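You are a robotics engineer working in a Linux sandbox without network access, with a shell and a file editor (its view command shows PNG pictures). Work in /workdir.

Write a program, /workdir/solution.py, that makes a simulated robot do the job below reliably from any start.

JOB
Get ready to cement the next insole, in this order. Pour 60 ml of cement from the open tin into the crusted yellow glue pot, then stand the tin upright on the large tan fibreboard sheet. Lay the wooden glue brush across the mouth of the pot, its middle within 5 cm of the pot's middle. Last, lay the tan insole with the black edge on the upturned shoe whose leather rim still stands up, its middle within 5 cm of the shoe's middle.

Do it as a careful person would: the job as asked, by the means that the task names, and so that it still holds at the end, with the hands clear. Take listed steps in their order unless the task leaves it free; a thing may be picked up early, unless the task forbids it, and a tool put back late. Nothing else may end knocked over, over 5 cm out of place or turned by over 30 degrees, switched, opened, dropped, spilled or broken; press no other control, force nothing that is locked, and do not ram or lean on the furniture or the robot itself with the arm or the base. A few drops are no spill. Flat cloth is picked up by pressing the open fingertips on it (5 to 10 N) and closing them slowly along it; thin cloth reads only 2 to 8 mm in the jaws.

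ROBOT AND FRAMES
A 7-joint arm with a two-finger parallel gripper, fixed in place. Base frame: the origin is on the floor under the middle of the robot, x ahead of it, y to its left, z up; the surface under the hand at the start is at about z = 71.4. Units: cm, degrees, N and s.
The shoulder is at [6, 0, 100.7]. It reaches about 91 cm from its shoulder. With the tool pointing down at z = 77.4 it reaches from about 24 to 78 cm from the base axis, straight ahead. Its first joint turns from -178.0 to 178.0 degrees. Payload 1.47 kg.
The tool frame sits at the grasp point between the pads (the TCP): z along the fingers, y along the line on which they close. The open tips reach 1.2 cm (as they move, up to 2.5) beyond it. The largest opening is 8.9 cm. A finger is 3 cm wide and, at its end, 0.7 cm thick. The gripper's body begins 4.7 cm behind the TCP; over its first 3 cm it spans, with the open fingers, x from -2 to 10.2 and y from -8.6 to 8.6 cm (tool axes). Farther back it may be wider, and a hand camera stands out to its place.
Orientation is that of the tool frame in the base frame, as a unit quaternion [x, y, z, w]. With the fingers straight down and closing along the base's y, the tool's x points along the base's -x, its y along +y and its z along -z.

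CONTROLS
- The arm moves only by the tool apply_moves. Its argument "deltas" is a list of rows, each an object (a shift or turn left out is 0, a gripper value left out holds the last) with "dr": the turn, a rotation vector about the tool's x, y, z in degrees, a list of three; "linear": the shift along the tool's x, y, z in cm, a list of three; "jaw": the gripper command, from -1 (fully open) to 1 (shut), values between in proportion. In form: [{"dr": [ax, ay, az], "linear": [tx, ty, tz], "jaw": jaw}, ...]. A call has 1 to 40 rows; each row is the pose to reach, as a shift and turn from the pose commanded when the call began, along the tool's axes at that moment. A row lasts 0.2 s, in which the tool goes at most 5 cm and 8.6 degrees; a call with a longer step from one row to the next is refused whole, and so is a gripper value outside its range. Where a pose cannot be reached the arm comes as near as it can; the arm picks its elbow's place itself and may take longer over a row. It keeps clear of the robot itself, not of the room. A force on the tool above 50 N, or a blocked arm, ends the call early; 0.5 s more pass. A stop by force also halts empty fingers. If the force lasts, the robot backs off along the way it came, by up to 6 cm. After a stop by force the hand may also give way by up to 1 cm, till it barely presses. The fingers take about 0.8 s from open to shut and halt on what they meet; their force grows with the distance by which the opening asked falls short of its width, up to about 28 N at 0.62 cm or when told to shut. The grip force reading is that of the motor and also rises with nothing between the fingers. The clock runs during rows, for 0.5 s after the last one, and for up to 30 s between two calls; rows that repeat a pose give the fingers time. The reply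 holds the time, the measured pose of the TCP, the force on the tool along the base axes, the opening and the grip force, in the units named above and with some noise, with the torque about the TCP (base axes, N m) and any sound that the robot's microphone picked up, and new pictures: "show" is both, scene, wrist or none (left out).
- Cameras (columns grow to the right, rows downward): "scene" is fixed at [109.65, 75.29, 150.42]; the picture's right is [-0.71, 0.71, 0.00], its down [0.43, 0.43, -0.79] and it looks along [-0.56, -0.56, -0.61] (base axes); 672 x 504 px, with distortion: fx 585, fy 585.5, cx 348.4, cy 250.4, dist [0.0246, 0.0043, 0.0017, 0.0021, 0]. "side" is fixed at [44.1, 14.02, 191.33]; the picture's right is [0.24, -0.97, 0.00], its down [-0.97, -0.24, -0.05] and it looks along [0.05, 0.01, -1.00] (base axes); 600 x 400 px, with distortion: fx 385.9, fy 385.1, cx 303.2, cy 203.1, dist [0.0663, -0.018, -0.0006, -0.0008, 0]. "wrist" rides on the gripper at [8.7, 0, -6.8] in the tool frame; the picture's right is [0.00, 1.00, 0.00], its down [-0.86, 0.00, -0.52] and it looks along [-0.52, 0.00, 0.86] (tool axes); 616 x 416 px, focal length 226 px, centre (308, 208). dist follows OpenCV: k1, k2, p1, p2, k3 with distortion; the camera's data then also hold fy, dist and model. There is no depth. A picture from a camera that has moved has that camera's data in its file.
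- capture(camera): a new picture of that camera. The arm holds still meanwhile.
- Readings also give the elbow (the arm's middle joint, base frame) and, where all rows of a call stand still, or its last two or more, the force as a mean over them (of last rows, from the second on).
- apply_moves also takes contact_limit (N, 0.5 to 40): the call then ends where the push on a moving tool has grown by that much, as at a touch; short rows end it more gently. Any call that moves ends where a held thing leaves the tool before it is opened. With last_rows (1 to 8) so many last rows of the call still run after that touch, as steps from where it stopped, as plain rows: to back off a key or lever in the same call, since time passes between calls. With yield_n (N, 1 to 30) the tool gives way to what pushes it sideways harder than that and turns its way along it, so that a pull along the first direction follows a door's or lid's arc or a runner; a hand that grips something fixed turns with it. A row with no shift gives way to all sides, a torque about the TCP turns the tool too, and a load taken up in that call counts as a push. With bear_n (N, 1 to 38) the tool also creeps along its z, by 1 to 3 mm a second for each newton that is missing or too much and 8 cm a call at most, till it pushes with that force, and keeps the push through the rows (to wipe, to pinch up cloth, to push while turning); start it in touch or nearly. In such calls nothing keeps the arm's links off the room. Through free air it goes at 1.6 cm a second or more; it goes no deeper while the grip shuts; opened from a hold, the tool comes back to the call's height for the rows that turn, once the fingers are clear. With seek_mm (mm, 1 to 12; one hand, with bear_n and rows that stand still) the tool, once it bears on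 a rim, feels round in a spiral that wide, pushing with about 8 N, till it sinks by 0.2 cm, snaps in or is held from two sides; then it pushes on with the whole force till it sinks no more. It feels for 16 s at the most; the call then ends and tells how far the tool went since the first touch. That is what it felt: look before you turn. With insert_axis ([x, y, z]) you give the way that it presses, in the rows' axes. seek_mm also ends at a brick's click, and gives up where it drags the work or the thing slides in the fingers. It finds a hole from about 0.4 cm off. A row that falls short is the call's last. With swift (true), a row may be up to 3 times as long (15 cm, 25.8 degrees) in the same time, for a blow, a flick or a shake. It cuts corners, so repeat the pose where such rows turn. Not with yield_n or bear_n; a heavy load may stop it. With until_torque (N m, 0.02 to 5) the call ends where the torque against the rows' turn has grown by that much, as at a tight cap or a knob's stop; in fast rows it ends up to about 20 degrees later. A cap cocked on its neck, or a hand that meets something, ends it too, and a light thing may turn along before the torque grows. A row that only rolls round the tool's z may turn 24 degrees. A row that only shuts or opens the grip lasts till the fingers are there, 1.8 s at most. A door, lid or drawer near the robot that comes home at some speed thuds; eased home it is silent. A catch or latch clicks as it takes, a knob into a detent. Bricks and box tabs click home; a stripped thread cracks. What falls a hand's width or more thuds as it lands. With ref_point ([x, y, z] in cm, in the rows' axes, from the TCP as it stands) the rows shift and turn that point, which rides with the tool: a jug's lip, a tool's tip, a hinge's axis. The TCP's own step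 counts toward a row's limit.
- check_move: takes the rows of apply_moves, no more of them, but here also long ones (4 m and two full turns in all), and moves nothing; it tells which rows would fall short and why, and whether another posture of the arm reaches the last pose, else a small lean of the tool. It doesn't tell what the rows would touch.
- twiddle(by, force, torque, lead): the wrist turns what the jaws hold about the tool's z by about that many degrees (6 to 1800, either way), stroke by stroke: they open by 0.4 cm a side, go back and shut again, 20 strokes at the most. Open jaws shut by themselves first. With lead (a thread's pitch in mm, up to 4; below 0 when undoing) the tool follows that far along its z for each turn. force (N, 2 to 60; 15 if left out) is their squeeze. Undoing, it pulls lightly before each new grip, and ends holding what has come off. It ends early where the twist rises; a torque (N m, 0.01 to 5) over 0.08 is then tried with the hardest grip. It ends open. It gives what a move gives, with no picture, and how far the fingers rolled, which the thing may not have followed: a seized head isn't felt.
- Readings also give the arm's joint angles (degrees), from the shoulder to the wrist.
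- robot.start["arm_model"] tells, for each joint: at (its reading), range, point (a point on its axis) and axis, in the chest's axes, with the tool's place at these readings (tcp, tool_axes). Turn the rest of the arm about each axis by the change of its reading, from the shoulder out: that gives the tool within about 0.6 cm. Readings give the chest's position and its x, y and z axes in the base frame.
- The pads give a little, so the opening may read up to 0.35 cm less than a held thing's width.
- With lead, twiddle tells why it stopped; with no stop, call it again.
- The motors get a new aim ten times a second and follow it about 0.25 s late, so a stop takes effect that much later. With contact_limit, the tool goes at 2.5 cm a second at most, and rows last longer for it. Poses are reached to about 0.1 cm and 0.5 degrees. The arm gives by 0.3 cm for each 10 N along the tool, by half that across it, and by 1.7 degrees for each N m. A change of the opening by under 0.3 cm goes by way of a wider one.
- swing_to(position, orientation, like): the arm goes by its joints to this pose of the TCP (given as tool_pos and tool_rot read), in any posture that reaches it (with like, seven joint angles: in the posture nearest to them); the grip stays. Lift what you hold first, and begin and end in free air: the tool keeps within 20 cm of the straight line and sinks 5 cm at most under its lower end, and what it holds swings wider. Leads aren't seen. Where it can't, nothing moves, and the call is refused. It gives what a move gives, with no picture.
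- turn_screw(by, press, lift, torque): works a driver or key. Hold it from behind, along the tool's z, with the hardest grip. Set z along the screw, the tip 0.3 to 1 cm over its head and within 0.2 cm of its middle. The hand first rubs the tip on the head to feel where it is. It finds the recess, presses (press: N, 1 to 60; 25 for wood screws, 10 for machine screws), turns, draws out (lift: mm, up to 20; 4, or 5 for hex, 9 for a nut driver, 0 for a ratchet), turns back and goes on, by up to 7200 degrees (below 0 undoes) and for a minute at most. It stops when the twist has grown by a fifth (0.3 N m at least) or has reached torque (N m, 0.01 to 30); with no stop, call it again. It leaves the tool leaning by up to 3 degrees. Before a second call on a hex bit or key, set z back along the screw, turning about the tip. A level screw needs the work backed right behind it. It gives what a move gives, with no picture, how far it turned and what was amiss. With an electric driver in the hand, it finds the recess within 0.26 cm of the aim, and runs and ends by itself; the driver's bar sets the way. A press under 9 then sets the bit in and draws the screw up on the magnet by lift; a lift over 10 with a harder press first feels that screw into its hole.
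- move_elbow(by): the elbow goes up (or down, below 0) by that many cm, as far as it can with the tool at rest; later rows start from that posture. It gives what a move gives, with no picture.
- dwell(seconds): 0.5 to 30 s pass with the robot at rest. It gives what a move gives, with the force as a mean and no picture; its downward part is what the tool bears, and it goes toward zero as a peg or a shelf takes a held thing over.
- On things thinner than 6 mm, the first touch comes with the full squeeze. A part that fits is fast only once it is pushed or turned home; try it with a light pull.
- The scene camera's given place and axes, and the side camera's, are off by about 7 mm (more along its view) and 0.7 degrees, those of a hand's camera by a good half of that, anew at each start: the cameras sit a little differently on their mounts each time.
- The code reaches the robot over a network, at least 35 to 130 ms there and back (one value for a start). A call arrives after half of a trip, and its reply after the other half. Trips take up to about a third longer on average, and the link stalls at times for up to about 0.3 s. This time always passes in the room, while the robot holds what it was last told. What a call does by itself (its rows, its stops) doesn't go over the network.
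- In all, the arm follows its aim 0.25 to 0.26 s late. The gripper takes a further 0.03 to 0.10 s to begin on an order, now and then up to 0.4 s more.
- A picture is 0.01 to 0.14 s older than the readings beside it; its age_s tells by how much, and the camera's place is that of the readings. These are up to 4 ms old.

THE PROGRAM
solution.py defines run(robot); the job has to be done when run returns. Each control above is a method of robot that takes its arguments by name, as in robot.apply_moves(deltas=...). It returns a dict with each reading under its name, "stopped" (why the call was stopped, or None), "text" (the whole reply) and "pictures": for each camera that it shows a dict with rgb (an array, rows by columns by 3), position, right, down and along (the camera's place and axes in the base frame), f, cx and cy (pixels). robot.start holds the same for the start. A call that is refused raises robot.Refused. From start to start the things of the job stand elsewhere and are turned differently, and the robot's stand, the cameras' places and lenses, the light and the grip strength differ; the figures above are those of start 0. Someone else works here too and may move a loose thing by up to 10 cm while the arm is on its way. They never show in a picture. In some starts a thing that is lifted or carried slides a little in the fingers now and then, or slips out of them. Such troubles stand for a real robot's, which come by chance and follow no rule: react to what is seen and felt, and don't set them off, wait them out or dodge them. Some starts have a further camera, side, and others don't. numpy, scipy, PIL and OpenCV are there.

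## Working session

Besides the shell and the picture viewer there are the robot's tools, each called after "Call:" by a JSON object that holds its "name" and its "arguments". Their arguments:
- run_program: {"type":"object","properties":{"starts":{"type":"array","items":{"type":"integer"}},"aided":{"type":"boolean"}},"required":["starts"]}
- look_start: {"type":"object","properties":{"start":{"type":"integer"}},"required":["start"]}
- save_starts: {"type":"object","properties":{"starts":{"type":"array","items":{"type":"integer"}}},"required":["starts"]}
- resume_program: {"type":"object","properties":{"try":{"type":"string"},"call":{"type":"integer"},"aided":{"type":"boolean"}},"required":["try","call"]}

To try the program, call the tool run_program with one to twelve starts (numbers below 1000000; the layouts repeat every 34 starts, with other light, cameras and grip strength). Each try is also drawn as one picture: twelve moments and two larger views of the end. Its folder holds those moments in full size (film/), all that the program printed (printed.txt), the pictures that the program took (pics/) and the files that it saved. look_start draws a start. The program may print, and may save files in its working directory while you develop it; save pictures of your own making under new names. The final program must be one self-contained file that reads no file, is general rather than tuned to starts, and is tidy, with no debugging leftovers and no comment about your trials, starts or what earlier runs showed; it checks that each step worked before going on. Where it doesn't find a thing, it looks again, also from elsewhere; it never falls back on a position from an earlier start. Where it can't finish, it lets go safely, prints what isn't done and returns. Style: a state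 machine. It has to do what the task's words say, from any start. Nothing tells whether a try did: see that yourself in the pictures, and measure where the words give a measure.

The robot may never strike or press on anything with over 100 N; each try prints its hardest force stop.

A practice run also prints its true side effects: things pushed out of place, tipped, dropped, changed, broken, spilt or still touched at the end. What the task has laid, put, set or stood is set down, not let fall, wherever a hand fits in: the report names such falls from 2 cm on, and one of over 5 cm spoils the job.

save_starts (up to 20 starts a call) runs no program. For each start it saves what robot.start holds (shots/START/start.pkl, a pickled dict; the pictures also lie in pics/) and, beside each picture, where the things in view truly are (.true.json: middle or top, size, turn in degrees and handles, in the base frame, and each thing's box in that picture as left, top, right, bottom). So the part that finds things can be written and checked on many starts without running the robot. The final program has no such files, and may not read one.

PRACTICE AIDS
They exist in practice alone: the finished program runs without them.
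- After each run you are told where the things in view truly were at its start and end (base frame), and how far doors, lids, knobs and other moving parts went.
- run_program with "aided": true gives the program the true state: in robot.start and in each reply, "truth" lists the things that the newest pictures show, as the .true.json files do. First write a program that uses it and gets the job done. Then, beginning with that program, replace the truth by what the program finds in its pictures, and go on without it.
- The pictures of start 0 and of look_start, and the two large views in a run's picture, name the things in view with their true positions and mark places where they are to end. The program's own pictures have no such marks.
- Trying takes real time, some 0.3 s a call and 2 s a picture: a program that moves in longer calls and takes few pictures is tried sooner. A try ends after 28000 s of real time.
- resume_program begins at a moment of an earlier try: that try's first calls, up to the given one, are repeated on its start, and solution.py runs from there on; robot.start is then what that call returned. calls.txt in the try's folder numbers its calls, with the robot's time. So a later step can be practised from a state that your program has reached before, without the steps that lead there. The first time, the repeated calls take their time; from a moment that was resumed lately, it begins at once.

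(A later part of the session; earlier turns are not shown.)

```bash
cd /workdir && cat src/d_job.py
```

```text
# -------------------------------------------------------- looking and moving

CARRY_HEIGHT = 24.0       # of the TCP above the bench
CARRY_RADIUS = 64.0       # how far out the upright tool gets at that height


class Worker:
    """What all steps need: where things are, what is held, and safe ways to go."""

    def __init__(self, robot):
        self.robot, self.arm = robot, Arm(robot)
        self.mount, self.white, self.bench = np.zeros(6), None, None
        self.things = {}      # the latest sighting of each kind
        self.held = None      # kind, pose in the tool frame, and the grasp it was taken with

    def cargo(self):
        return [self.held.kind.hull @ self.held.R.T + self.held.p] if self.held else []

    def view(self):
        return View(self.arm.reply, self.cargo()).correct(self.mount, self.white)

    def gap(self, p, R, opening=None):
        """The room between the hand at a pose and the post or the standing tin."""
        poles = []
        for kind, heights, radius in ((POST, (0, 70), 1.7), (TIN, (-11, -3), 4.6)):
            if kind in self.things and not (kind is TIN and self.handling is TIN):
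                thing = self.things[kind]
                poles.append(Thing(line=thing.p + np.arange(*heights)[:, None] * thing.R[:, 2], radius=radius))
        opening = self.arm.opening if opening is None else opening
        return min([clearance(pole, p, R, opening, self.cargo()) for pole in poles], default=np.inf)

    def go(self, *poses, **options):
        """Follow the poses, unless that leads into an obstacle."""
        limit = min(0.3, self.gap(self.arm.p, self.arm.R) - 0.2)
        if min(self.gap(*pose) for pose in self.arm.steps(poses)) < limit:
            raise Trouble("the way is not clear")
        return self.arm.follow(poses, **options)

    def travel(self, p, R, **options):
        """Go to a pose by way of the carrying height, drawn in as far as the post asks."""
        arm = self.arm
        ends = np.array([arm.to_polar(arm.p, arm.R), arm.to_polar(p, R)])
        ends[:, 2] = max(*ends[:, 2], self.bench + CARRY_HEIGHT)
        wanted = min(4, self.gap(arm.p, arm.R) - 0.5, self.gap(p, R) - 0.5)
        for radius in np.arange(CARRY_RADIUS, 28, -3):
            ends[:, 1] = np.minimum(ends[:, 1], radius)
            poses = [*map(arm.from_polar, ends), (p, R)]
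            if min(self.gap(*pose) for pose in arm.steps(poses)) > wanted:
                break
        self.go(*poses, **options)

    def leaning(self, pose, most):
        """The least lean, and pose(lean), that the arm reaches with a little to spare."""
        for lean in range(most + 1):
            p, R = pose(lean)
            if self.arm.reaches(p + UP, R):
                return lean, p, R
        raise Trouble("the place is out of reach")

    def spot(self, kind, views, reach=13, heights=None):
        """Search round a thing's last place; None unless it is seen there."""
        known = self.things[kind]
        heights = heights or [self.bench + height for height in kind.heights]
        thing = search(kind, views, grid(known.p, reach, heights))
        return thing if thing.fit >= kind.least else None

    def shift(self, kind, thing):
        """How far a sighting is from the one before, with 5 degrees as 1 cm."""
        known = self.things[kind]
        turned = 0 if kind.round else wrap(thing.yaw - known.yaw, 180 if kind is POT else 360)
        return max(apart(thing.p, known.p), abs(turned) / 5)

    def find(self, kind):
        """See a thing again in the last picture and tell whether it is where it was.
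        If not, look for it from three other places."""
        thing = self.spot(kind, [self.view()])
        if thing and self.shift(kind, thing) < 1.5:
            self.things[kind] = thing
            return True
        arm, views, place = self.arm, [], (thing or self.things[kind]).p
        spin = 80 if arm.to_polar(arm.p, arm.R)[3] > 0 else -80
        for aside in (-12, 0, 12):
            bearing = arm.bearing(place) + aside
            spots = [arm.point(bearing, radius, self.bench + 29)
                     for radius in np.arange(np.clip(arm.radius(place) - 14, 32, 60), 29, -3)]
            R = hand(bearing + spin)
            self.travel(next((p for p in spots if self.gap(p, R) > 4), spots[-1]), R, speed=12, look=True)
            views.append(self.view())
        thing = self.spot(kind, views, reach=30)
        if not thing:
            raise Trouble(f"the {kind.name} is not to be seen")
        self.things[kind] = thing
        return False

    def approach(self, kind, viewpoint, **options):
        """Go to viewpoint(thing) until the thing is seen to be where it was thought."""
        for _ in range(3):
            self.travel(*viewpoint(self.things[kind]), look=True, **options)
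            if self.find(kind):
                return self.things[kind]
        raise Trouble(f"the {kind.name} does not stay in one place")

    def check_unmoved(self, kind):
        """Object if the last picture, which shows only part of a thing, puts it elsewhere."""
        known, views = self.things[kind], [self.view()]
        here = refine(kind, views, known.p, known.R, kind.spread / 3, rounds=4)
        there = search(kind, views, grid(known.p, 12, [known.p[2]]))
        if apart(there.p, known.p) > 2 and there.fit > here.fit + 0.1:
            raise Trouble(f"the {kind.name} has been moved")

    def check_hold(self):
        """Measure in the last picture how the held thing sits in the fingers."""
        arm, held = self.arm, self.held
        view = View(arm.reply).correct(self.mount, self.white)
        spread = np.array([0.6, 0.1, 0.4, 0, 3, 0] if held.kind.round else [0.7, 0.15, 0.4, 2, 3, 2])
        thing = refine(held.kind, [view], arm.p + arm.R @ held.p, arm.R @ held.R, spread, rounds=18)
        if thing.fit > 0.35:
            held.p, held.R = arm.R.T @ (thing.p - arm.p), arm.R.T @ thing.R
        return thing.fit > 0.35

    def take(self, kind, grasps, opening, widths, deeper=0.0):
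        """Home in on a thing, grip it and lift it. grasps(thing) lists the poses
        that would do, best first; `widths` bounds what the fingers should read."""
        arm, self.handling = self.arm, kind

        def grasp(thing, above=0):
            for p, R in grasps(thing):
                if abs(arm.to_polar(p, R)[3]) < 150 and arm.reaches(p, R) and self.gap(p, R, opening) > 1:
                    return p + above * UP, R
            raise Trouble(f"the hand cannot get at the {kind.name}")

        for _ in range(3):
            thing = self.approach(kind, lambda thing: grasp(thing, 14), opening=FULL_OPENING)
            arm.raise_elbow(may_swing=True)
            self.go(grasp(thing, 4), opening=opening, speed=12, look=True)
            if self.find(kind):
                break
        else:
            raise Trouble(f"the {kind.name} does not stay in one place")
        thing = self.things[kind]
        p, R = grasp(thing)
        arm.follow([(p + 3.5 * UP, R), (p + 2 * UP, R)], speed=6)
        if arm.move(p - deeper * UP, R, speed=2, touch=3):
            if arm.p[2] > p[2] + 0.6:
                raise Trouble(f"the fingers met something above the {kind.name}")
            arm.move(arm.p + 0.12 * UP)
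        arm.set_fingers(0, 0.6)
        if not widths[0] < arm.opening < widths[1]:
            width = arm.opening
            arm.set_fingers(opening)
            raise Trouble(f"the fingers read {width:.1f} cm, which is not the {kind.name}")
        axes = R @ np.diag([1, -1, -1]) if kind.round else thing.R
        self.held = Thing(kind=kind, p=R.T @ (thing.p - arm.p), R=R.T @ axes, grasp=(arm.p, R), opening=opening)
        arm.gripping = True
        arm.follow([(arm.p + 3 * UP, R), (arm.p + 11 * UP, R)], speed=6, look=True)
        if not self.check_hold():
            self.put_back()
            raise Trouble(f"what was lifted does not look like the {kind.name}")

    def set_down(self, p, R, opening, deeper):
        """Lower the held thing to a pose, or up to `deeper` below it until it is
        felt to bear; then let go and draw the fingers off."""
        arm = self.arm
        self.go((p + 2 * UP, R), speed=5)
        if not arm.move(p - deeper * UP, R, speed=1.3, touch=2.2) and deeper:
            raise Trouble(f"nothing is felt under the {self.held.kind.name}")
        arm.set_fingers(opening, 1.4)
        self.drop_hold()
        arm.move(arm.p - 5 * arm.R[:, 2], speed=5)

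    def drop_hold(self):
        """Note that the hand is empty, and that the thing was last seen in it."""
        held, self.held = self.held, None
        p, R = self.arm.p + self.arm.R @ held.p, self.arm.R @ held.R
        self.things[held.kind] = Thing(p=p, R=turn(azimuth(R[:, 0]) * UP), yaw=azimuth(R[:, 0]))

    def put_back(self):
        p, R = self.held.grasp
        self.travel(p + 8 * UP, R, speed=10, rate=20)
        with contextlib.suppress(Trouble):
            self.set_down(p, R, self.held.opening, deeper=1.5)
        if self.held:
            self.set_down(p, R, self.held.opening, deeper=0)


# --------------------------------------------------------------------- job

ML_WANTED = 60.0
NEWTON_PER_ML = 0.0084    # contact cement weighs 0.86 g/ml
ML_PER_DEGREE = 9.5       # what one more degree of tilt lets out of the tin
HOLDING_TILT = 65.0       # nothing runs out at this tilt
FIRST_TILT = 79.0
POT_RIM = 0.3             # above the pot's frame
MOST_SETBACKS = 4         # in any one state

# Survey poses: bearing from the middle of the work, spin, outward lean, radius.
SURVEY = [(48, 0, 45, 40), (25, 50, 30, 38), (18, -20, 45, 42), (-8, 0, 50, 42),
          (-18, -55, 25, 36), (-32, 20, 40, 40), (-55, 0, 35, 40)]
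TAKE_STATE = {TIN: "take_tin", BRUSH: "take_brush", INSOLE: "take_insole"}


class Job(Worker):
    """The state machine: each state is a method that returns the next one's name."""

    def __init__(self, robot):
        super().__init__(robot)
        self.setbacks = Counter()
        self.survey_views = []
        self.handling = None
        self.full_weight, self.poured, self.tilt = None, 0.0, FIRST_TILT
        self.to_do = {"pour": "pour 60 ml of cement into the pot",
                      "stand_tin": "stand the tin on the fibreboard sheet",
                      "lay_brush": "lay the brush across the pot",
                      "lay_insole": "lay the insole on the shoe"}

    def run(self):
        state = "survey"
        while state not in ("done", "give_up"):
            try:
                state = getattr(self, state)()
            except (Trouble, self.robot.Refused) as trouble:
                print(f"{state}: {trouble}")
                state = self.recover(state, trouble)
        getattr(self, state)()

    def recover(self, state, trouble):
        """Back off and choose where to go on: the same state, or picking up again."""
        arm = self.arm
        self.setbacks[state] += 1
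        with contextlib.suppress(Trouble, self.robot.Refused):
            if arm.R[2, 2] < -0.7 and self.bench and arm.p[2] < self.bench + CARRY_HEIGHT - 5:
                arm.move(arm.p - 5 * arm.R[:, 2], speed=5)
        if self.held and not arm.gripping:
            self.drop_hold()
        if self.setbacks[state] > MOST_SETBACKS:
            return "give_up"
        if self.handling and not self.held:
            return TAKE_STATE[self.handling]
        return state

    def done(self):
        print(f"Done; about {self.poured:.0f} ml were poured.")

    def give_up(self):
        with contextlib.suppress(Trouble, self.robot.Refused):
            if self.held:
                self.put_back()
        print("Not done: " + "; ".join(self.to_do.values()) + ".")

    def survey(self):
        """Look over the bench, calibrate the hand camera and find everything."""
        arm, scene = self.arm, self.robot.start["pictures"]["scene"]
        eye, gaze = np.array(scene["position"]), np.array(scene["along"])
        middle = arm.bearing(eye + gaze * (arm.shoulder[2] - 26 - eye[2]) / gaze[2])
        height = arm.shoulder[2] + 5.5
        arm.move(arm.point(arm.bearing(arm.p), min(arm.radius(arm.p), 35), height + 2))
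        with contextlib.suppress(self.robot.Refused):
            arm.swing(hand(arm.bearing(arm.p)))
        aside = (0, 25, -25, 12, -12)[self.setbacks["survey"]]
        for bearing, spin, lean, radius in SURVEY:
            bearing += middle + aside
            arm.move(arm.point(bearing, radius, height), hand(bearing + spin, bearing, lean),
                     opening=FULL_OPENING, look=True)
            self.survey_views.append(View(arm.reply))
        views = self.survey_views[-2 * len(SURVEY):]
        self.mount, self.bench = calibrate(views)
        self.white = white_of(views)
        views = [view.correct(self.mount, self.white) for view in views]
        for kind in (POST, TIN, POT, SHEET, BRUSH, INSOLE, SHOE):
            if kind not in self.things:
                places = grid(arm.shoulder, 92, [self.bench + height for height in kind.heights])
                ahead = np.abs(wrap(azimuth((places - arm.shoulder).T) - middle)) < 90
                thing = search(kind, views, places[ahead & (apart(places.T, arm.shoulder) > 25)])
                if thing.fit >= kind.least:
                    self.things[kind] = thing
        needed = [TIN, POT, SHEET, BRUSH, INSOLE, SHOE] + [POST] * (self.setbacks["survey"] < 2)
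        missing = [kind.name for kind in needed if kind not in self.things]
        if missing:
            raise Trouble("not found: " + ", ".join(missing))
        return "take_tin"

    def take_tin(self):
        """Pinch the far wall of the neck, which leaves the near lip free to pour."""
        def grasps(tin):
            bearing = self.arm.bearing(tin.p)
            return [(tin.p + 2.75 * heading(bearing + aside) + (FINGER_LENGTH - 1.75) * UP,
                     hand(bearing + aside + 90)) for aside in (0, -45, 45, -90, -135)]

        self.take(TIN, grasps, opening=2.6, widths=(0.4, 1.3))
        return "pour" if "pour" in self.to_do else "stand_tin"

    def pot_viewpoint(self, pot, back):
        bearing = self.arm.bearing(pot.p)
        radius = min(self.arm.radius(pot.p) - back, CARRY_RADIUS)
        return self.arm.point(bearing + 2, radius, self.bench + CARRY_HEIGHT), hand(bearing + 90)

    def station(self):
        """A free place on the left of the pot, and its bearing."""
        arm, pot = self.arm, self.things[POT]
        p = pot.p - 7 * heading(arm.bearing(pot.p)) + 10 * heading(arm.bearing(pot.p) + 90)
        bearing = arm.bearing(p)
        return arm.point(bearing, min(arm.radius(p), CARRY_RADIUS), self.bench + CARRY_HEIGHT), bearing

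    def pour(self):
        """Tip the tin over the pot in spells, weighing it in between."""
        arm = self.arm
        pot = self.approach(POT, lambda pot: self.pot_viewpoint(pot, 13), speed=12, rate=20)
        station, bearing = self.station()
        self.go((station, hand(bearing + 90)), speed=12, rate=20, look=True)
        self.check_hold()
        arm.raise_elbow(may_swing=True)

        def tilted(lip, way, tilt):
            R = hand(way + 90, way, tilt)
            return lip - R @ (self.held.p + [0, -3.0, 0]), R

        def over(way, tilt):
            rise = POT_RIM + 0.9 + 1.5 / sin(tilt) + max(0, 5.6 * cos(tilt) / sin(tilt))
            return tilted(pot.p + 0.5 * heading(way) + rise * UP, way, tilt)

        def merit(way):
            room = min(2.5, self.gap(*over(way, HOLDING_TILT)), self.gap(*over(way, 85)))
            return room - abs(wrap(way - pot.yaw, 180)) / 20

        def tip(start, end, rate):
            arm.follow([over(way, tilt) for tilt in np.linspace(start, end, 5)], speed=5, rate=rate)

        way = max(arm.bearing(pot.p) + np.arange(-30, 31, 2), key=merit)
        tilting = [tilted(station - 3 * heading(bearing) - 2 * UP, bearing, tilt)
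                   for tilt in (0, 20, 40, HOLDING_TILT)]
        p, R = over(way, HOLDING_TILT)
        beside = p + 3 * heading(way + 90) + 3 * UP, R
        self.go(*tilting, speed=10, rate=15)
        arm.raise_elbow()
        try:
            self.go(beside, speed=8, rate=15)
            arm.raise_elbow()
            arm.move(*beside, look=True)
            self.check_unmoved(POT)
            self.go((p, R), speed=5)
            self.full_weight = self.full_weight or arm.weigh(90)
            while self.poured < ML_WANTED - 4:
                if self.tilt > 90:
                    raise Trouble("no more cement comes out")
                tip(HOLDING_TILT, self.tilt, rate=6)
                arm.weigh(6)
                tip(self.tilt, HOLDING_TILT, rate=10)
                arm.weigh(2)
                self.poured = (self.full_weight - arm.weigh(60)) / NEWTON_PER_ML
                self.tilt += np.clip((ML_WANTED - self.poured) / ML_PER_DEGREE, 0, 4)
            del self.to_do["pour"]
        finally:
            arm.follow([beside, tilting[-1]], speed=8, rate=15)
            arm.raise_elbow()
            arm.follow(tilting[::-1], speed=10, rate=15)
        return "stand_tin"

    def stand_tin(self):
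        """Turn the tin to the far side of the hand and stand it on the sheet."""
        arm = self.arm
        station, bearing = self.station()
        sheet = self.approach(SHEET, lambda _: (station, hand(bearing - 90)), speed=10, rate=25)
        bearing, radius = arm.bearing(sheet.p), arm.radius(sheet.p)
        near_edge = arm.point(bearing, radius - np.clip(radius - 74.5, 0, 2.5) - 4.5, sheet.p[2])

        def standing(lean):
            R = hand(bearing - 90, bearing, lean)
            return near_edge - R @ (self.held.p + [0, 4.5, 11]), R

        lean, p, R = self.leaning(standing, 22)
        arm.raise_elbow()
        self.travel(p + 5 * UP - 3 * heading(bearing), R, speed=10, look=True)
        self.check_hold()
        self.check_unmoved(SHEET)
        self.set_down(*standing(lean), opening=min(2.8 + 22 * sin(lean), FULL_OPENING), deeper=1.2)
        arm.move(arm.p + 6 * UP - 6 * heading(bearing), opening=FULL_OPENING, look=True)
        self.find(TIN)
        if apart(self.things[TIN].p, sheet.p) > 5:
            raise Trouble("the tin does not stand on the sheet")
        del self.to_do["stand_tin"]
        return "take_brush"

    def take_brush(self):
        """Grip the brush's middle, the fingertips just clear of what it lies on."""
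        def grasps(brush):
            left = self.arm.bearing(brush.p) + 90
            left += wrap(brush.yaw - left, 180)
            return [(brush.p + (FINGER_LENGTH - 0.65) * UP, hand(left + flip)) for flip in (0, 180)]

        self.take(BRUSH, grasps, opening=3.6, widths=(0.8, 2.9), deeper=0.5)
        return "lay_brush"

    def lay_brush(self):
        """Lay the brush as squarely across the pot as the post allows."""
        arm = self.arm
        pot = self.approach(POT, lambda pot: self.pot_viewpoint(pot, 10), speed=15)
        self.check_hold()
        bearing = arm.bearing(pot.p)

        def lying(way, lean):
            R = hand(way, way - 90, lean)
            return pot.p + 0.7 * heading(way) + (POT_RIM + 0.7) * UP - R @ self.held.p, R

        def merit(choice):
            room = min(3, self.gap(*lying(*choice), opening=3.6)) if arm.reaches(*lying(*choice)) else -9
            return room - abs(wrap(choice[0] - pot.yaw - 90, 180)) / 40 - choice[1] / 20

        choice = max(itertools.product(bearing + np.arange(50, 131, 5), range(0, 26, 5)), key=merit)
        p, R = lying(*choice)
        arm.raise_elbow()
        self.travel(p + 5 * UP + 3 * heading(bearing + 135), R, speed=10, look=True)
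        self.check_hold()
        self.check_unmoved(POT)
        self.set_down(*lying(*choice), opening=3.6, deeper=1.2)
        radius = min(arm.radius(pot.p) - 12, CARRY_RADIUS)
        self.travel(arm.point(bearing + 3, radius, self.bench + CARRY_HEIGHT), hand(bearing + 10, bearing, 25),
                    look=True)
        self.check_lies_on(BRUSH, POT, POT_RIM + 0.7)
        del self.to_do["lay_brush"]
        return "take_insole"

    def check_lies_on(self, kind, base, rise):
        """Object unless a thing is seen on top of another, near its middle."""
        arm, middle = self.arm, self.things[base].p
        views = [self.view()]
        thing = self.spot(kind, views, reach=6, heights=[middle[2] + rise])
        if not thing:
            self.travel(*arm.from_polar(arm.to_polar(arm.p, arm.R) + [6, -4, 3, 30, 0, 0]), look=True)
            thing = self.spot(kind, [self.view()], reach=6, heights=[middle[2] + rise])
        if not thing or apart(thing.p, middle) > 4.5:
            raise Trouble(f"the {kind.name} does not lie on the middle of the {base.name}")

    def take_insole(self):
        """Grip the insole's waist, the fingertips just below its edges."""
        def grasps(insole):
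            pitch = np.degrees(np.arcsin(-insole.R[2, 0]))
            axes = turn(insole.yaw * UP) @ turn([0, pitch, 0])
            tips = insole.p + axes @ [-3.0, 0.5, -0.85]
            return [(tips + fingertip(4.6) * axes[:, 2], axes @ hand(3 + flip)) for flip in (180, 0)]

        self.take(INSOLE, grasps, opening=6.2, widths=(4.2, 5.7))
        return "lay_insole"

    def lay_insole(self):
        """Lay the insole on the shoe, toe to toe, leaning the hand as reach demands."""
        arm = self.arm

        def camera_side(shoe):
            side = shoe.yaw + azimuth(self.held.R[:, 0])
            return side if abs(wrap(side - arm.bearing(shoe.p))) < 150 else side + 180

        def viewpoint(shoe):
            radius = min(arm.radius(shoe.p) - 16, CARRY_RADIUS)
            return arm.point(arm.bearing(shoe.p) - 2, radius, shoe.p[2] + 12.5), hand(camera_side(shoe))

        shoe = self.approach(SHOE, viewpoint, speed=12, rate=25)
        self.check_hold()
        bearing = arm.bearing(shoe.p)
        outward = bearing + wrap(shoe.yaw + 90 - bearing, 180)

        def lying(lean):
            R = hand(camera_side(shoe), outward, lean)
            height = shoe.p[2] + 0.1 + max(fingertip(4.6), self.held.p[2] + 0.5) * cos(lean) + 3.0 * sin(lean)
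            return at_height(shoe.p - R @ self.held.p, height), R

        lean, p, R = self.leaning(lying, 45)
        arm.raise_elbow()
        self.go((p + 4 * UP - 3 * heading(bearing), R), speed=10, look=True)
        self.check_hold()
        self.check_unmoved(SHOE)
        self.set_down(*lying(lean), opening=5.8, deeper=0)
        self.travel(arm.point(bearing, arm.radius(shoe.p) - 12, shoe.p[2] + 13.5), hand(bearing - 35, bearing, 30),
                    opening=FULL_OPENING, look=True)
        self.check_lies_on(INSOLE, SHOE, 0.5)
        del self.to_do["lay_insole"]
        return "done"


def run(robot):
    Job(robot).run()
```

```bash
cd /workdir && cat src/z_dev.py mk.sh; ls runs | tail -20
```

```text
# ---- development wrapper
def run(robot):
    import sys, pickle, traceback, time
    sys.stdout = open('log.txt', 'w'); G = globals(); T = {}; LOG = []; J = []
    NAMES = {'tin': ('cement tin', 5.5), 'pot': ('yellow glue pot', 3.0), 'sheet': ('tan fibreboard sheet', 0.1), 'brush': ('glue brush', 0.3), 'insole': ('leather-backed tan insole', 0.35), 'shoe': ('cemented black shoe', 6.0)}
    def where():
        return '/'.join(f.name for f in traceback.extract_stack()[:-2] if hasattr(Job, f.name) and f.name not in ('run', 'go', '__init__'))
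    read0 = Arm.read
    def read(arm, o):
        job = J[0] if J else None; held = NAMES[job.held.kind.name][0] if job and job.held else None
        for t in o.get('truth') or []:
            if 'size' not in t: continue
            old = T.get(t['name'])
            if old and t['name'] != held and t['name'] != T.get('last held') and np.linalg.norm(np.subtract(old['centre'], t['centre'])) > 1.0: print('MOVED', where(), t['name'], old['centre'], t['centre'], old['yaw'], t['yaw'])
            T[t['name']] = t
        if held or o.get('pictures'): T['last held'] = held
        if o.get('stopped'): print('   STOP', where(), o['stopped'][:70], np.round(o['wrist_force'], 1))
        q = np.round(o['joint angles']).astype(int).tolist()
        if 'wrist' in (o.get('pictures') or {}):
            p = o['pictures']['wrist']; d = {k: v for k, v in p.items() if k != 'rgb'}; d['png'] = cv2.imencode('.png', p['rgb'])[1]
            LOG.append(dict(label=where(), cam='wrist', pic=d, truth=o.get('truth'), p=np.array(o['tool_pos']), R=Rotation.from_quat(o['tool_rot']).as_matrix(), opening=o['opening'], cargo=job.cargo() if job else []))
            print('%4.0f #%d %s' % (o['time'], len(LOG) - 1, where()), q, o['opening'])
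        elif max(abs(q[0]), abs(q[4]), abs(q[6])) > 160 or abs(q[2]) > 75 or q[5] < -80: print('%4.0f   JOINTS' % o['time'], where(), q)
        return read0(arm, o)
    Arm.read = read
    def err(kind, t):
        if kind.name not in NAMES or NAMES[kind.name][0] not in T: return 'fit %.2f' % t.fit
        n, dz = NAMES[kind.name]; q = T[n]; d = t.p - np.array(q['centre']) - dz * t.R[:, 2]
        return 'fit %.2f err %s yaw %.0f' % (t.fit, np.round(d, 1).tolist(), 0 if kind.round else wrap(t.yaw - q['yaw'], 180 if kind is POT else 360))
    search0, refine0 = search, refine; depth = [0]
    def search1(kind, views, places):
        depth[0] += 1; t0 = time.process_time(); t = search0(kind, views, places); depth[0] -= 1
        print('      search', kind.name, err(kind, t), 'LOW' if t.fit < kind.least + 0.03 and 'unmoved' not in where() else '', '%.0fs' % (time.process_time() - t0)); return t
    def refine1(kind, *a, **k):
        t = refine0(kind, *a, **k)
        if not depth[0]: print('      refine', kind.name, err(kind, t))
        return t
    G['search'], G['refine'] = search1, refine1
    weigh0 = Arm.weigh
    def weigh(arm, s):
        w = weigh0(arm, s); job = J[0]
        if s > 20: print('      weigh %.3f tilt %.1f ml %.1f' % (w, job.tilt, ((job.full_weight or w) - w) / NEWTON_PER_ML))
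        return w
    Arm.weigh = weigh
    down0 = Worker.set_down
    def down(job, p, R, *a, **k):
        print('      set_down lean %.0f gap %.1f' % (np.degrees(np.arccos(min(1, -R[2, 2]))), job.gap(p, R)), 'hold', np.round(job.held.p, 1).tolist()); return down0(job, p, R, *a, **k)
    Worker.set_down = down
    try:
        J.append(Job(robot)); J[0].run()
    except Exception: print('CRASH', traceback.format_exc())
    finally:
        for n, _ in NAMES.values():
            if n in T: print('END', n, T[n]['centre'], T[n]['yaw'], T[n]['tilt'])
        pickle.dump(LOG, open('log.pkl', 'wb')); sys.stdout.flush(); sys.stdout = sys.__stdout__
#!/bin/sh
cd /workdir; cat src/a_head.py src/b_arm.py src/c_vision.py src/d_job.py > solution.py
[ "$1" = dev ] && cat src/z_dev.py >> solution.py
python3 -c "exec(open('solution.py').read())" && wc -l solution.py
010_start0
011_start0
012_start0
012_start3
013_start0
013_start3
013_start9
014_start1
014_start10
014_start12
014_start13
014_start15
014_start2
014_start4
014_start5
014_start6
014_start7
015_start10
015_start12
015_start15
```

```bash
cd /workdir && cat runs/015_start12/log.txt; echo ------; cat runs/015_start10/log.txt
```

```text
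   0 #0  [93, -26, -56, 102, -21, 92, -141] 8.9
   8 #1 survey [19, -46, 0, 160, 0, 21, -1] 8.9
  10 #2 survey [14, -44, -14, 148, -17, 46, -36] 8.9
  14 #3 survey [-9, -40, -2, 156, -3, 19, 22] 8.9
  17 #4 survey [-31, -42, -9, 160, -17, 12, 12] 8.9
  20 #5 survey [-47, -44, 0, 147, 0, 52, 56] 8.9
  24 #6 survey [-42, -45, -18, 154, -27, 32, -1] 8.9
  27 #7 survey [-53, -46, -27, 149, -34, 42, 25] 8.9
      search post fit 0.66  2s
      search tin fit 0.56 err [0.2, -0.2, 0.1] yaw 0  2s
      search pot fit 0.71 err [0.3, 0.0, 0.1] yaw 0  2s
      search sheet fit 0.89 err [-0.1, -0.1, 0.1] yaw -0  2s
      search brush fit 0.75 err [0.1, -0.0, -0.0] yaw 0  4s
      search insole fit 0.60 err [-0.2, -0.2, 0.1] yaw -0  5s
      search shoe fit 0.53 err [0.1, -0.1, 0.2] yaw -1  4s
  57 #8 take_tin/take/approach/travel [-19, 22, -51, 95, 18, 71, -102] 8.9
      search tin fit 0.62 err [0.0, -0.2, -0.0] yaw 0  0s
  61 #9 take_tin/take [-32, 24, -33, 105, 16, 55, -101] 2.56
      search tin fit 0.64 err [0.0, -0.1, 0.0] yaw 0  0s
  70 #10 take_tin/take [-32, 19, -34, 99, 11, 65, -98] 0.81
      refine tin fit 0.57 err [-0.1, -0.1, -0.1] yaw 0
MOVED pour/approach/travel black 28 cm right-foot rubber sole [64.1, -35.6, 74.6] [66.5, -34.7, 73.0] -81.0 -79.0
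  77 #11 pour/approach/travel [0, 13, -8, 102, 2, 65, -89] 0.81
      search pot fit 0.78 err [0.2, -0.0, 0.1] yaw 2  0s
  80 #12 pour [7, 26, -7, 84, 3, 70, -92] 0.81
      refine tin fit 0.55 err [-0.1, -0.2, -0.0] yaw 0
MOVED pour black 28 cm right-foot rubber sole [66.5, -34.7, 73.0] [64.1, -35.6, 74.6] -79.0 -81.0
  92 #13 pour [-38, 39, 18, 107, -69, -36, -60] 0.81
      refine pot fit 0.52 err [0.2, -0.1, 0.0] yaw 1
      search pot fit 0.52 err [0.3, -0.1, -0.0] yaw 1  0s
      weigh 2.617 tilt 79.0 ml 0.0
      weigh 2.295 tilt 79.0 ml 38.3
      weigh 2.090 tilt 81.3 ml 62.7
 357 #14 stand_tin/approach/travel [37, 35, -51, 82, 28, 76, 74] 0.76
      search sheet fit 0.77 err [-0.0, -0.4, 0.1] yaw -3  0s
 361 #15 stand_tin/travel [15, 50, -27, 61, 22, 68, 80] 0.76
      refine tin fit 0.48 err [0.0, 0.2, 0.0] yaw 0
      refine sheet fit 0.42 err [-0.3, -0.4, 0.1] yaw -2
      search sheet fit 0.46 err [-3.0, -0.6, 0.1] yaw 96  0s
      set_down lean 5 gap 4.6 hold [-0.2, -2.6, 1.5]
   STOP stand_tin/set_down stopped in row 13: the force on the tool changed by as much as was ask [ 0.2 -0.3 -2.1]
 374 #16 stand_tin [18, 39, -28, 68, 19, 72, 81] 8.89
      search tin fit 0.57 err [0.1, 0.1, -0.0] yaw 0  0s
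 381 #17 take_brush/take/approach/travel [-6, 7, -34, 124, 5, 50, -88] 8.89
      search brush fit 0.89 err [-0.0, -0.2, -0.3] yaw -0  0s
MOVED take_brush/take shoe tack [43.6, -46.1, 72.2] [47.6, -32.0, 72.2] -115.0 -125.0
 385 #18 take_brush/take [-7, 20, -31, 128, 18, 36, -97] 3.66
      search brush fit 0.72 err [0.0, -0.2, -0.1] yaw 0  0s
   STOP take_brush/take stopped in row 7: the force on the tool changed by as much as was aske [-0.4  0.9  0.8]
 396 #19 take_brush/take [-5, 10, -34, 126, 8, 46, -90] 2.24
      refine brush fit 0.62 err [-0.5, -0.3, -0.2] yaw -1
MOVED lay_brush/approach/travel black 28 cm right-foot rubber sole [64.1, -35.6, 74.6] [66.5, -34.7, 73.0] -81.0 -79.0
 400 #20 lay_brush/approach/travel [11, 19, -20, 95, 7, 68, -92] 2.24
      search pot fit 0.81 err [0.2, 0.0, 0.1] yaw 1  0s
      refine brush fit 0.60 err [-0.3, -0.9, -0.4] yaw -0
MOVED lay_brush black 28 cm right-foot rubber sole [66.5, -34.7, 73.0] [64.1, -35.6, 74.6] -79.0 -81.0
MOVED lay_brush black 28 cm right-foot rubber sole [64.1, -35.6, 74.6] [66.5, -34.7, 73.0] -81.0 -79.0
 405 #21 lay_brush/travel [7, 31, -15, 95, 12, 45, -99] 2.24
      refine brush fit 0.56 err [-0.0, -0.8, -0.6] yaw -1
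      refine pot fit 0.36 err [0.2, -0.1, 0.1] yaw -1
      search pot fit 0.38 err [0.1, 0.1, 0.1] yaw -6  0s
      set_down lean 10 gap 2.7 hold [-0.7, -0.1, 2.6]
   STOP lay_brush/set_down stopped in row 13: the force on the tool changed by as much as was ask [0.3 0.5 0.8]
MOVED lay_brush/travel black 28 cm right-foot rubber sole [66.5, -34.7, 73.0] [64.1, -35.6, 74.6] -79.0 -81.0
MOVED lay_brush/travel black 28 cm right-foot rubber sole [64.1, -35.6, 74.6] [66.5, -34.7, 73.0] -81.0 -79.0
 420 #22 lay_brush/travel [21, 0, -27, 128, -3, 28, -5] 3.58
      search brush fit 0.85 err [0.1, -0.1, -0.2] yaw 0  0s
MOVED take_insole/take/approach/travel black 28 cm right-foot rubber sole [66.5, -34.7, 73.0] [64.1, -35.6, 74.6] -79.0 -81.0
MOVED take_insole/take/approach/travel black 28 cm right-foot rubber sole [64.1, -35.6, 74.6] [66.5, -34.7, 73.0] -81.0 -79.0
 424 #23 take_insole/take/approach/travel [-17, 38, -26, 76, 23, 71, -109] 8.86
      search insole fit 0.68 err [0.1, 0.0, 0.3] yaw 0  1s
MOVED take_insole/take black 28 cm right-foot rubber sole [66.5, -34.7, 73.0] [64.1, -35.6, 74.6] -79.0 -81.0
MOVED take_insole/take black 28 cm right-foot rubber sole [64.1, -35.6, 74.6] [66.5, -34.7, 73.0] -81.0 -79.0
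MOVED take_insole/take black 28 cm right-foot rubber sole [66.5, -34.7, 73.0] [64.1, -35.6, 74.6] -79.0 -81.0
MOVED take_insole/take black 28 cm right-foot rubber sole [64.1, -35.6, 74.6] [66.5, -34.7, 73.0] -81.0 -79.0
 428 #24 take_insole/take [-26, 42, -12, 82, 16, 58, -107] 6.2
      search insole fit 0.67 err [0.0, -0.1, 0.1] yaw 0  1s
MOVED take_insole/take black 28 cm right-foot rubber sole [66.5, -34.7, 73.0] [64.1, -35.6, 74.6] -79.0 -81.0
MOVED take_insole/take black 28 cm right-foot rubber sole [64.1, -35.6, 74.6] [66.5, -34.7, 73.0] -81.0 -79.0
MOVED take_insole/take black 28 cm right-foot rubber sole [66.5, -34.7, 73.0] [64.1, -35.6, 74.6] -79.0 -81.0
MOVED take_insole/take black 28 cm right-foot rubber sole [64.1, -35.6, 74.6] [66.5, -34.7, 73.0] -81.0 -79.0
MOVED take_insole/take black 28 cm right-foot rubber sole [66.5, -34.7, 73.0] [64.1, -35.6, 74.6] -79.0 -81.0
MOVED take_insole/take black 28 cm right-foot rubber sole [64.1, -35.6, 74.6] [66.5, -34.7, 73.0] -81.0 -79.0
MOVED take_insole/take black 28 cm right-foot rubber sole [66.5, -34.7, 73.0] [64.1, -35.6, 74.6] -79.0 -81.0
MOVED take_insole/take black 28 cm right-foot rubber sole [64.1, -35.6, 74.6] [66.5, -34.7, 73.0] -81.0 -79.0
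 438 #25 take_insole/take [-26, 38, -12, 78, 14, 66, -105] 4.9
      refine insole fit 0.45 err [-0.0, 0.0, 0.0] yaw -0
 449 #26 lay_insole/approach/travel [-23, 44, -49, 65, 32, 83, 67] 4.9
      search shoe fit 0.55 err [0.9, 0.1, -0.3] yaw 0  1s
      refine insole fit 0.49 err [-0.1, -0.1, 0.1] yaw -0
 454 #27 lay_insole [-41, 54, -18, 62, 32, 29, 63] 4.9
      refine insole fit 0.44 err [0.0, -0.1, -0.1] yaw 1
      refine shoe fit 0.23 err [0.5, 0.1, -0.3] yaw -2
      search shoe fit 0.26 err [-0.9, 1.0, -0.4] yaw 8  0s
      set_down lean 39 gap 37.4 hold [-2.7, -0.4, 2.3]
   STOP lay_insole/set_down stopped in row 10: the force on the tool changed by as much as was ask [0.2 0.9 0.1]
 470 #28 lay_insole/travel [-36, 36, -18, 78, 16, 38, 27] 8.87
      search insole fit 0.73 err [0.0, 0.4, 0.9] yaw -1  0s
Done; about 63 ml were poured.
END cement tin [81.8, 0.4, 77.7] 156.0 0
END yellow glue pot [71.2, -10.0, 75.3] -165.0 0
END tan fibreboard sheet [84.9, 0.8, 72.1] -135.0 0
END glue brush [71.4, -8.5, 79.0] -94.0 0
END leather-backed tan insole [63.4, -65.6, 84.5] 42.0 23
END cemented black shoe [62.2, -65.0, 78.4] 45.0 1
------
   0 #0  [74, -48, -54, 118, -37, 94, -151] 8.91
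   9 #1 survey [53, -48, 21, 158, 36, 26, -26] 8.91
  12 #2 survey [40, -43, 9, 148, 10, 45, -58] 8.91
  16 #3 survey [25, -42, 20, 155, 32, 22, -4] 8.91
  19 #4 survey [10, -42, 11, 160, 22, 12, -15] 8.91
  22 #5 survey [-19, -47, 20, 146, 22, 56, 37] 8.91
  26 #6 survey [-9, -44, 3, 155, 4, 28, -23] 8.91
  29 #7 survey [-32, -40, 2, 150, 2, 35, -2] 8.91
      search post fit 0.65  2s
      search tin fit 0.51 err [0.0, -0.0, 0.1] yaw 0  2s
      search pot fit 0.61 err [-0.1, 0.0, 0.1] yaw 3  2s
      search sheet fit 0.81 err [-0.0, -0.2, 0.1] yaw -0  2s
      search brush fit 0.65 err [-0.0, -0.0, -0.2] yaw 0  4s
      search insole fit 0.58 err [-0.0, -0.3, -0.0] yaw -0  4s
      search shoe fit 0.55 err [-0.1, -0.1, 0.1] yaw -0  4s
  59 #8 take_tin/take/approach/travel [-8, -8, -11, 123, -2, 65, -88] 8.91
      search tin fit 0.61 err [0.1, 0.0, 0.2] yaw 0  0s
  62 #9 take_tin/take [-8, 0, -12, 133, 0, 48, -90] 2.54
      search tin fit 0.62 err [0.0, 0.0, 0.1] yaw 0  0s
  71 #10 take_tin/take [-8, -6, -11, 126, -2, 59, -89] 0.74
      refine tin fit 0.53 err [-0.1, -0.1, -0.0] yaw 0
MOVED pour/approach/travel black 28 cm right-foot rubber sole [60.5, 25.2, 74.6] [61.6, 27.5, 73.0] -36.0 -34.0
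  78 #11 pour/approach/travel [28, 8, 24, 109, -4, 63, -85] 0.74
      search pot fit 0.67 err [0.0, -0.2, -0.0] yaw 3  0s
MOVED pour black 28 cm right-foot rubber sole [61.6, 27.5, 73.0] [60.5, 25.2, 74.6] -34.0 -36.0
MOVED pour black 28 cm right-foot rubber sole [60.5, 25.2, 74.6] [61.6, 27.5, 73.0] -36.0 -34.0
  81 #12 pour [37, 22, 28, 92, -11, 69, -83] 0.74
      refine tin fit 0.51 err [0.1, -0.1, 0.1] yaw 0
MOVED pour black 28 cm right-foot rubber sole [61.6, 27.5, 73.0] [60.5, 25.2, 74.6] -34.0 -36.0
MOVED pour black 28 cm right-foot rubber sole [60.5, 25.2, 74.6] [61.6, 27.5, 73.0] -36.0 -34.0
MOVED pour black 28 cm right-foot rubber sole [61.6, 27.5, 73.0] [60.5, 25.2, 74.6] -34.0 -36.0
MOVED pour black 28 cm right-foot rubber sole [60.5, 25.2, 74.6] [61.6, 27.5, 73.0] -36.0 -34.0
MOVED pour black 28 cm right-foot rubber sole [61.6, 27.5, 73.0] [60.5, 25.2, 74.6] -34.0 -36.0
MOVED pour black 28 cm right-foot rubber sole [60.5, 25.2, 74.6] [61.6, 27.5, 73.0] -36.0 -34.0
MOVED pour black 28 cm right-foot rubber sole [61.6, 27.5, 73.0] [60.5, 25.2, 74.6] -34.0 -36.0
MOVED pour black 28 cm right-foot rubber sole [60.5, 25.2, 74.6] [61.6, 27.5, 73.0] -36.0 -34.0
MOVED pour black 28 cm right-foot rubber sole [61.6, 27.5, 73.0] [60.5, 25.2, 74.6] -34.0 -36.0
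MOVED pour black 28 cm right-foot rubber sole [60.5, 25.2, 74.6] [61.6, 27.5, 73.0] -36.0 -34.0
MOVED pour black 28 cm right-foot rubber sole [61.6, 27.5, 73.0] [60.5, 25.2, 74.6] -34.0 -36.0
  95 #13 pour [17, 33, 25, 124, -41, -37, -83] 0.74
      refine pot fit 0.52 err [0.2, 0.1, -0.1] yaw 2
      search pot fit 0.52 err [0.3, 0.1, 0.0] yaw -1  0s
MOVED pour black 28 cm right-foot rubber sole [60.5, 25.2, 74.6] [61.6, 27.5, 73.0] -36.0 -34.0
      weigh 2.637 tilt 79.0 ml 0.0
MOVED pour black 28 cm right-foot rubber sole [61.6, 27.5, 73.0] [60.5, 25.2, 74.6] -34.0 -36.0
MOVED pour black 28 cm right-foot rubber sole [60.5, 25.2, 74.6] [61.6, 27.5, 73.0] -36.0 -34.0
MOVED pour black 28 cm right-foot rubber sole [61.6, 27.5, 73.0] [60.5, 25.2, 74.6] -34.0 -36.0
MOVED pour black 28 cm right-foot rubber sole [60.5, 25.2, 74.6] [61.6, 27.5, 73.0] -36.0 -34.0
      weigh 2.420 tilt 79.0 ml 25.8
MOVED pour black 28 cm right-foot rubber sole [61.6, 27.5, 73.0] [60.5, 25.2, 74.6] -34.0 -36.0
MOVED pour black 28 cm right-foot rubber sole [60.5, 25.2, 74.6] [61.6, 27.5, 73.0] -36.0 -34.0
MOVED pour black 28 cm right-foot rubber sole [61.6, 27.5, 73.0] [60.5, 25.2, 74.6] -34.0 -36.0
MOVED pour black 28 cm right-foot rubber sole [60.5, 25.2, 74.6] [61.6, 27.5, 73.0] -36.0 -34.0
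      weigh 2.130 tilt 82.6 ml 60.3
MOVED pour black 28 cm right-foot rubber sole [61.6, 27.5, 73.0] [60.5, 25.2, 74.6] -34.0 -36.0
MOVED pour black 28 cm right-foot rubber sole [60.5, 25.2, 74.6] [61.6, 27.5, 73.0] -36.0 -34.0
MOVED pour black 28 cm right-foot rubber sole [61.6, 27.5, 73.0] [60.5, 25.2, 74.6] -34.0 -36.0
MOVED pour black 28 cm right-foot rubber sole [60.5, 25.2, 74.6] [61.6, 27.5, 73.0] -36.0 -34.0
MOVED pour black 28 cm right-foot rubber sole [61.6, 27.5, 73.0] [60.5, 25.2, 74.6] -34.0 -36.0
MOVED stand_tin/approach/travel black 28 cm right-foot rubber sole [60.5, 25.2, 74.6] [61.6, 27.5, 73.0] -36.0 -34.0
MOVED stand_tin/approach/travel black 28 cm right-foot rubber sole [61.6, 27.5, 73.0] [60.5, 25.2, 74.6] -34.0 -36.0
MOVED stand_tin/approach/travel black 28 cm right-foot rubber sole [60.5, 25.2, 74.6] [61.6, 27.5, 73.0] -36.0 -34.0
 363 #14 stand_tin/approach/travel [73, 21, -17, 92, 7, 68, 86] 0.74
      search sheet fit 0.88 err [-0.1, -0.3, 0.1] yaw -1  0s
MOVED stand_tin black 28 cm right-foot rubber sole [61.6, 27.5, 73.0] [60.5, 25.2, 74.6] -34.0 -36.0
MOVED stand_tin black 28 cm right-foot rubber sole [60.5, 25.2, 74.6] [61.6, 27.5, 73.0] -36.0 -34.0
 367 #15 stand_tin/travel [64, 48, -15, 59, 12, 70, 85] 0.74
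      refine tin fit 0.50 err [-0.2, 0.0, 0.1] yaw 0
      refine sheet fit 0.49 err [0.0, -0.5, 0.1] yaw -1
      search sheet fit 0.49 err [0.1, -0.5, 0.1] yaw -1  0s
      set_down lean 4 gap 3.9 hold [-0.0, -2.5, 1.5]
   STOP stand_tin/set_down stopped in row 12: the force on the tool changed by as much as was ask [-0.5  0.  -0.4]
 380 #16 stand_tin [66, 38, -15, 68, 10, 72, 85] 8.89
      search tin fit 0.52 err [-0.0, 0.0, 0.1] yaw 0  0s
MOVED take_brush/take/approach/travel black 28 cm right-foot rubber sole [61.6, 27.5, 73.0] [60.5, 25.2, 74.6] -34.0 -36.0
 386 #17 take_brush/take/approach/travel [54, -12, -32, 143, -8, 48, -62] 8.89
      search brush fit 0.81 err [0.1, -0.1, -0.2] yaw 0  0s
MOVED take_brush/take shoe tack [43.8, 33.0, 72.2] [46.3, 16.0, 72.2] -40.0 -80.0
 390 #18 take_brush/take [55, 4, -32, 148, 4, 28, -71] 3.63
      search brush fit 0.74 err [0.0, -0.1, 0.0] yaw -0  0s
   STOP take_brush/take stopped in row 8: the force on the tool changed by as much as was aske [-0.4 -0.8  0.9]
 401 #19 take_brush/take [55, -9, -33, 145, -7, 43, -62] 2.25
      refine brush fit 0.64 err [-0.0, -0.4, -0.3] yaw -1
MOVED lay_brush/approach/travel black 28 cm right-foot rubber sole [60.5, 25.2, 74.6] [61.6, 27.5, 73.0] -36.0 -34.0
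 406 #20 lay_brush/approach/travel [68, 13, -18, 102, 4, 65, -91] 2.25
      search pot fit 0.66 err [0.1, -0.2, -0.1] yaw 2  0s
      refine brush fit 0.67 err [0.8, -0.6, -0.5] yaw -0
MOVED lay_brush black 28 cm right-foot rubber sole [61.6, 27.5, 73.0] [60.5, 25.2, 74.6] -34.0 -36.0
MOVED lay_brush black 28 cm right-foot rubber sole [60.5, 25.2, 74.6] [61.6, 27.5, 73.0] -36.0 -34.0
 411 #21 lay_brush/travel [70, 28, -19, 101, 9, 43, -81] 2.21
      refine brush fit 0.58 err [0.7, -0.7, -0.7] yaw -2
      refine pot fit 0.37 err [-0.0, -0.3, -0.1] yaw -0
      search pot fit 0.37 err [-0.9, 2.1, -0.0] yaw -43  0s
      set_down lean 10 gap 3.0 hold [-1.3, -0.0, 2.7]
   STOP lay_brush/set_down stopped in row 12: the force on the tool changed by as much as was ask [-0.6 -0.1  1.1]
MOVED lay_brush/travel black 28 cm right-foot rubber sole [61.6, 27.5, 73.0] [60.5, 25.2, 74.6] -34.0 -36.0
MOVED lay_brush/travel black 28 cm right-foot rubber sole [60.5, 25.2, 74.6] [61.6, 27.5, 73.0] -36.0 -34.0
 425 #22 lay_brush/travel [76, -5, -23, 133, -6, 27, -2] 3.59
      search brush fit 0.68 err [0.0, 0.0, -0.3] yaw 0  0s
MOVED take_insole/take/approach/travel black 28 cm right-foot rubber sole [61.6, 27.5, 73.0] [60.5, 25.2, 74.6] -34.0 -36.0
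MOVED take_insole/take/approach/travel black 28 cm right-foot rubber sole [60.5, 25.2, 74.6] [61.6, 27.5, 73.0] -36.0 -34.0
 429 #23 take_insole/take/approach/travel [54, 21, -36, 104, 22, 60, -100] 8.89
      search insole fit 0.64 err [0.0, -0.1, 0.2] yaw 0  0s
MOVED take_insole/take black 28 cm right-foot rubber sole [61.6, 27.5, 73.0] [60.5, 25.2, 74.6] -34.0 -36.0
MOVED take_insole/take black 28 cm right-foot rubber sole [60.5, 25.2, 74.6] [61.6, 27.5, 73.0] -36.0 -34.0
MOVED take_insole/take black 28 cm right-foot rubber sole [61.6, 27.5, 73.0] [60.5, 25.2, 74.6] -34.0 -36.0
MOVED take_insole/take black 28 cm right-foot rubber sole [60.5, 25.2, 74.6] [61.6, 27.5, 73.0] -36.0 -34.0
 433 #24 take_insole/take [36, 27, -16, 108, 18, 47, -98] 6.2
      search insole fit 0.67 err [0.0, -0.1, 0.0] yaw 0  1s
MOVED take_insole/take black 28 cm right-foot rubber sole [61.6, 27.5, 73.0] [60.5, 25.2, 74.6] -34.0 -36.0
MOVED take_insole/take black 28 cm right-foot rubber sole [60.5, 25.2, 74.6] [61.6, 27.5, 73.0] -36.0 -34.0
MOVED take_insole/take black 28 cm right-foot rubber sole [61.6, 27.5, 73.0] [60.5, 25.2, 74.6] -34.0 -36.0
MOVED take_insole/take black 28 cm right-foot rubber sole [60.5, 25.2, 74.6] [61.6, 27.5, 73.0] -36.0 -34.0
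MOVED take_insole/take black 28 cm right-foot rubber sole [61.6, 27.5, 73.0] [60.5, 25.2, 74.6] -34.0 -36.0
MOVED take_insole/take black 28 cm right-foot rubber sole [60.5, 25.2, 74.6] [61.6, 27.5, 73.0] -36.0 -34.0
MOVED take_insole/take black 28 cm right-foot rubber sole [61.6, 27.5, 73.0] [60.5, 25.2, 74.6] -34.0 -36.0
MOVED take_insole/take black 28 cm right-foot rubber sole [60.5, 25.2, 74.6] [61.6, 27.5, 73.0] -36.0 -34.0
 443 #25 take_insole/take [35, 21, -15, 104, 14, 56, -95] 4.88
      refine insole fit 0.43 err [-0.0, 0.0, 0.1] yaw 0
 454 #26 lay_insole/approach/travel [39, 30, -51, 87, 24, 74, 73] 4.88
      search shoe fit 0.60 err [-0.2, -0.1, 0.2] yaw -0  0s
      refine insole fit 0.35 err [0.0, 0.3, 0.3] yaw -3
 459 #27 lay_insole [9, 46, -16, 61, 12, 67, 79] 4.88
      refine insole fit 0.42 err [0.0, 0.2, -0.1] yaw -1
      refine shoe fit 0.24 err [-0.2, 0.0, 0.2] yaw 2
      search shoe fit 0.27 err [-7.4, 2.6, 0.2] yaw 169  0s
      set_down lean 7 gap 37.0 hold [-2.5, -0.5, 2.8]
   STOP lay_insole/set_down stopped in row 8: the force on the tool changed by as much as was aske [-0.2  0.9  0.2]
 473 #28 lay_insole/travel [12, 10, -11, 114, 4, 26, 33] 8.88
      search insole fit 0.80 err [-0.0, -0.1, 0.0] yaw 1  0s
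Done; about 60 ml were poured.
END cement tin [47.9, 63.1, 77.7] 71.0 0
END yellow glue pot [47.5, 48.3, 75.3] -120.0 0
END tan fibreboard sheet [49.5, 65.6, 72.1] -90.0 0
END glue brush [46.5, 49.2, 79.0] -51.0 0
END leather-backed tan insole [80.1, 2.4, 84.3] 89.0 15
END cemented black shoe [80.0, 3.0, 78.4] 90.0 1
```

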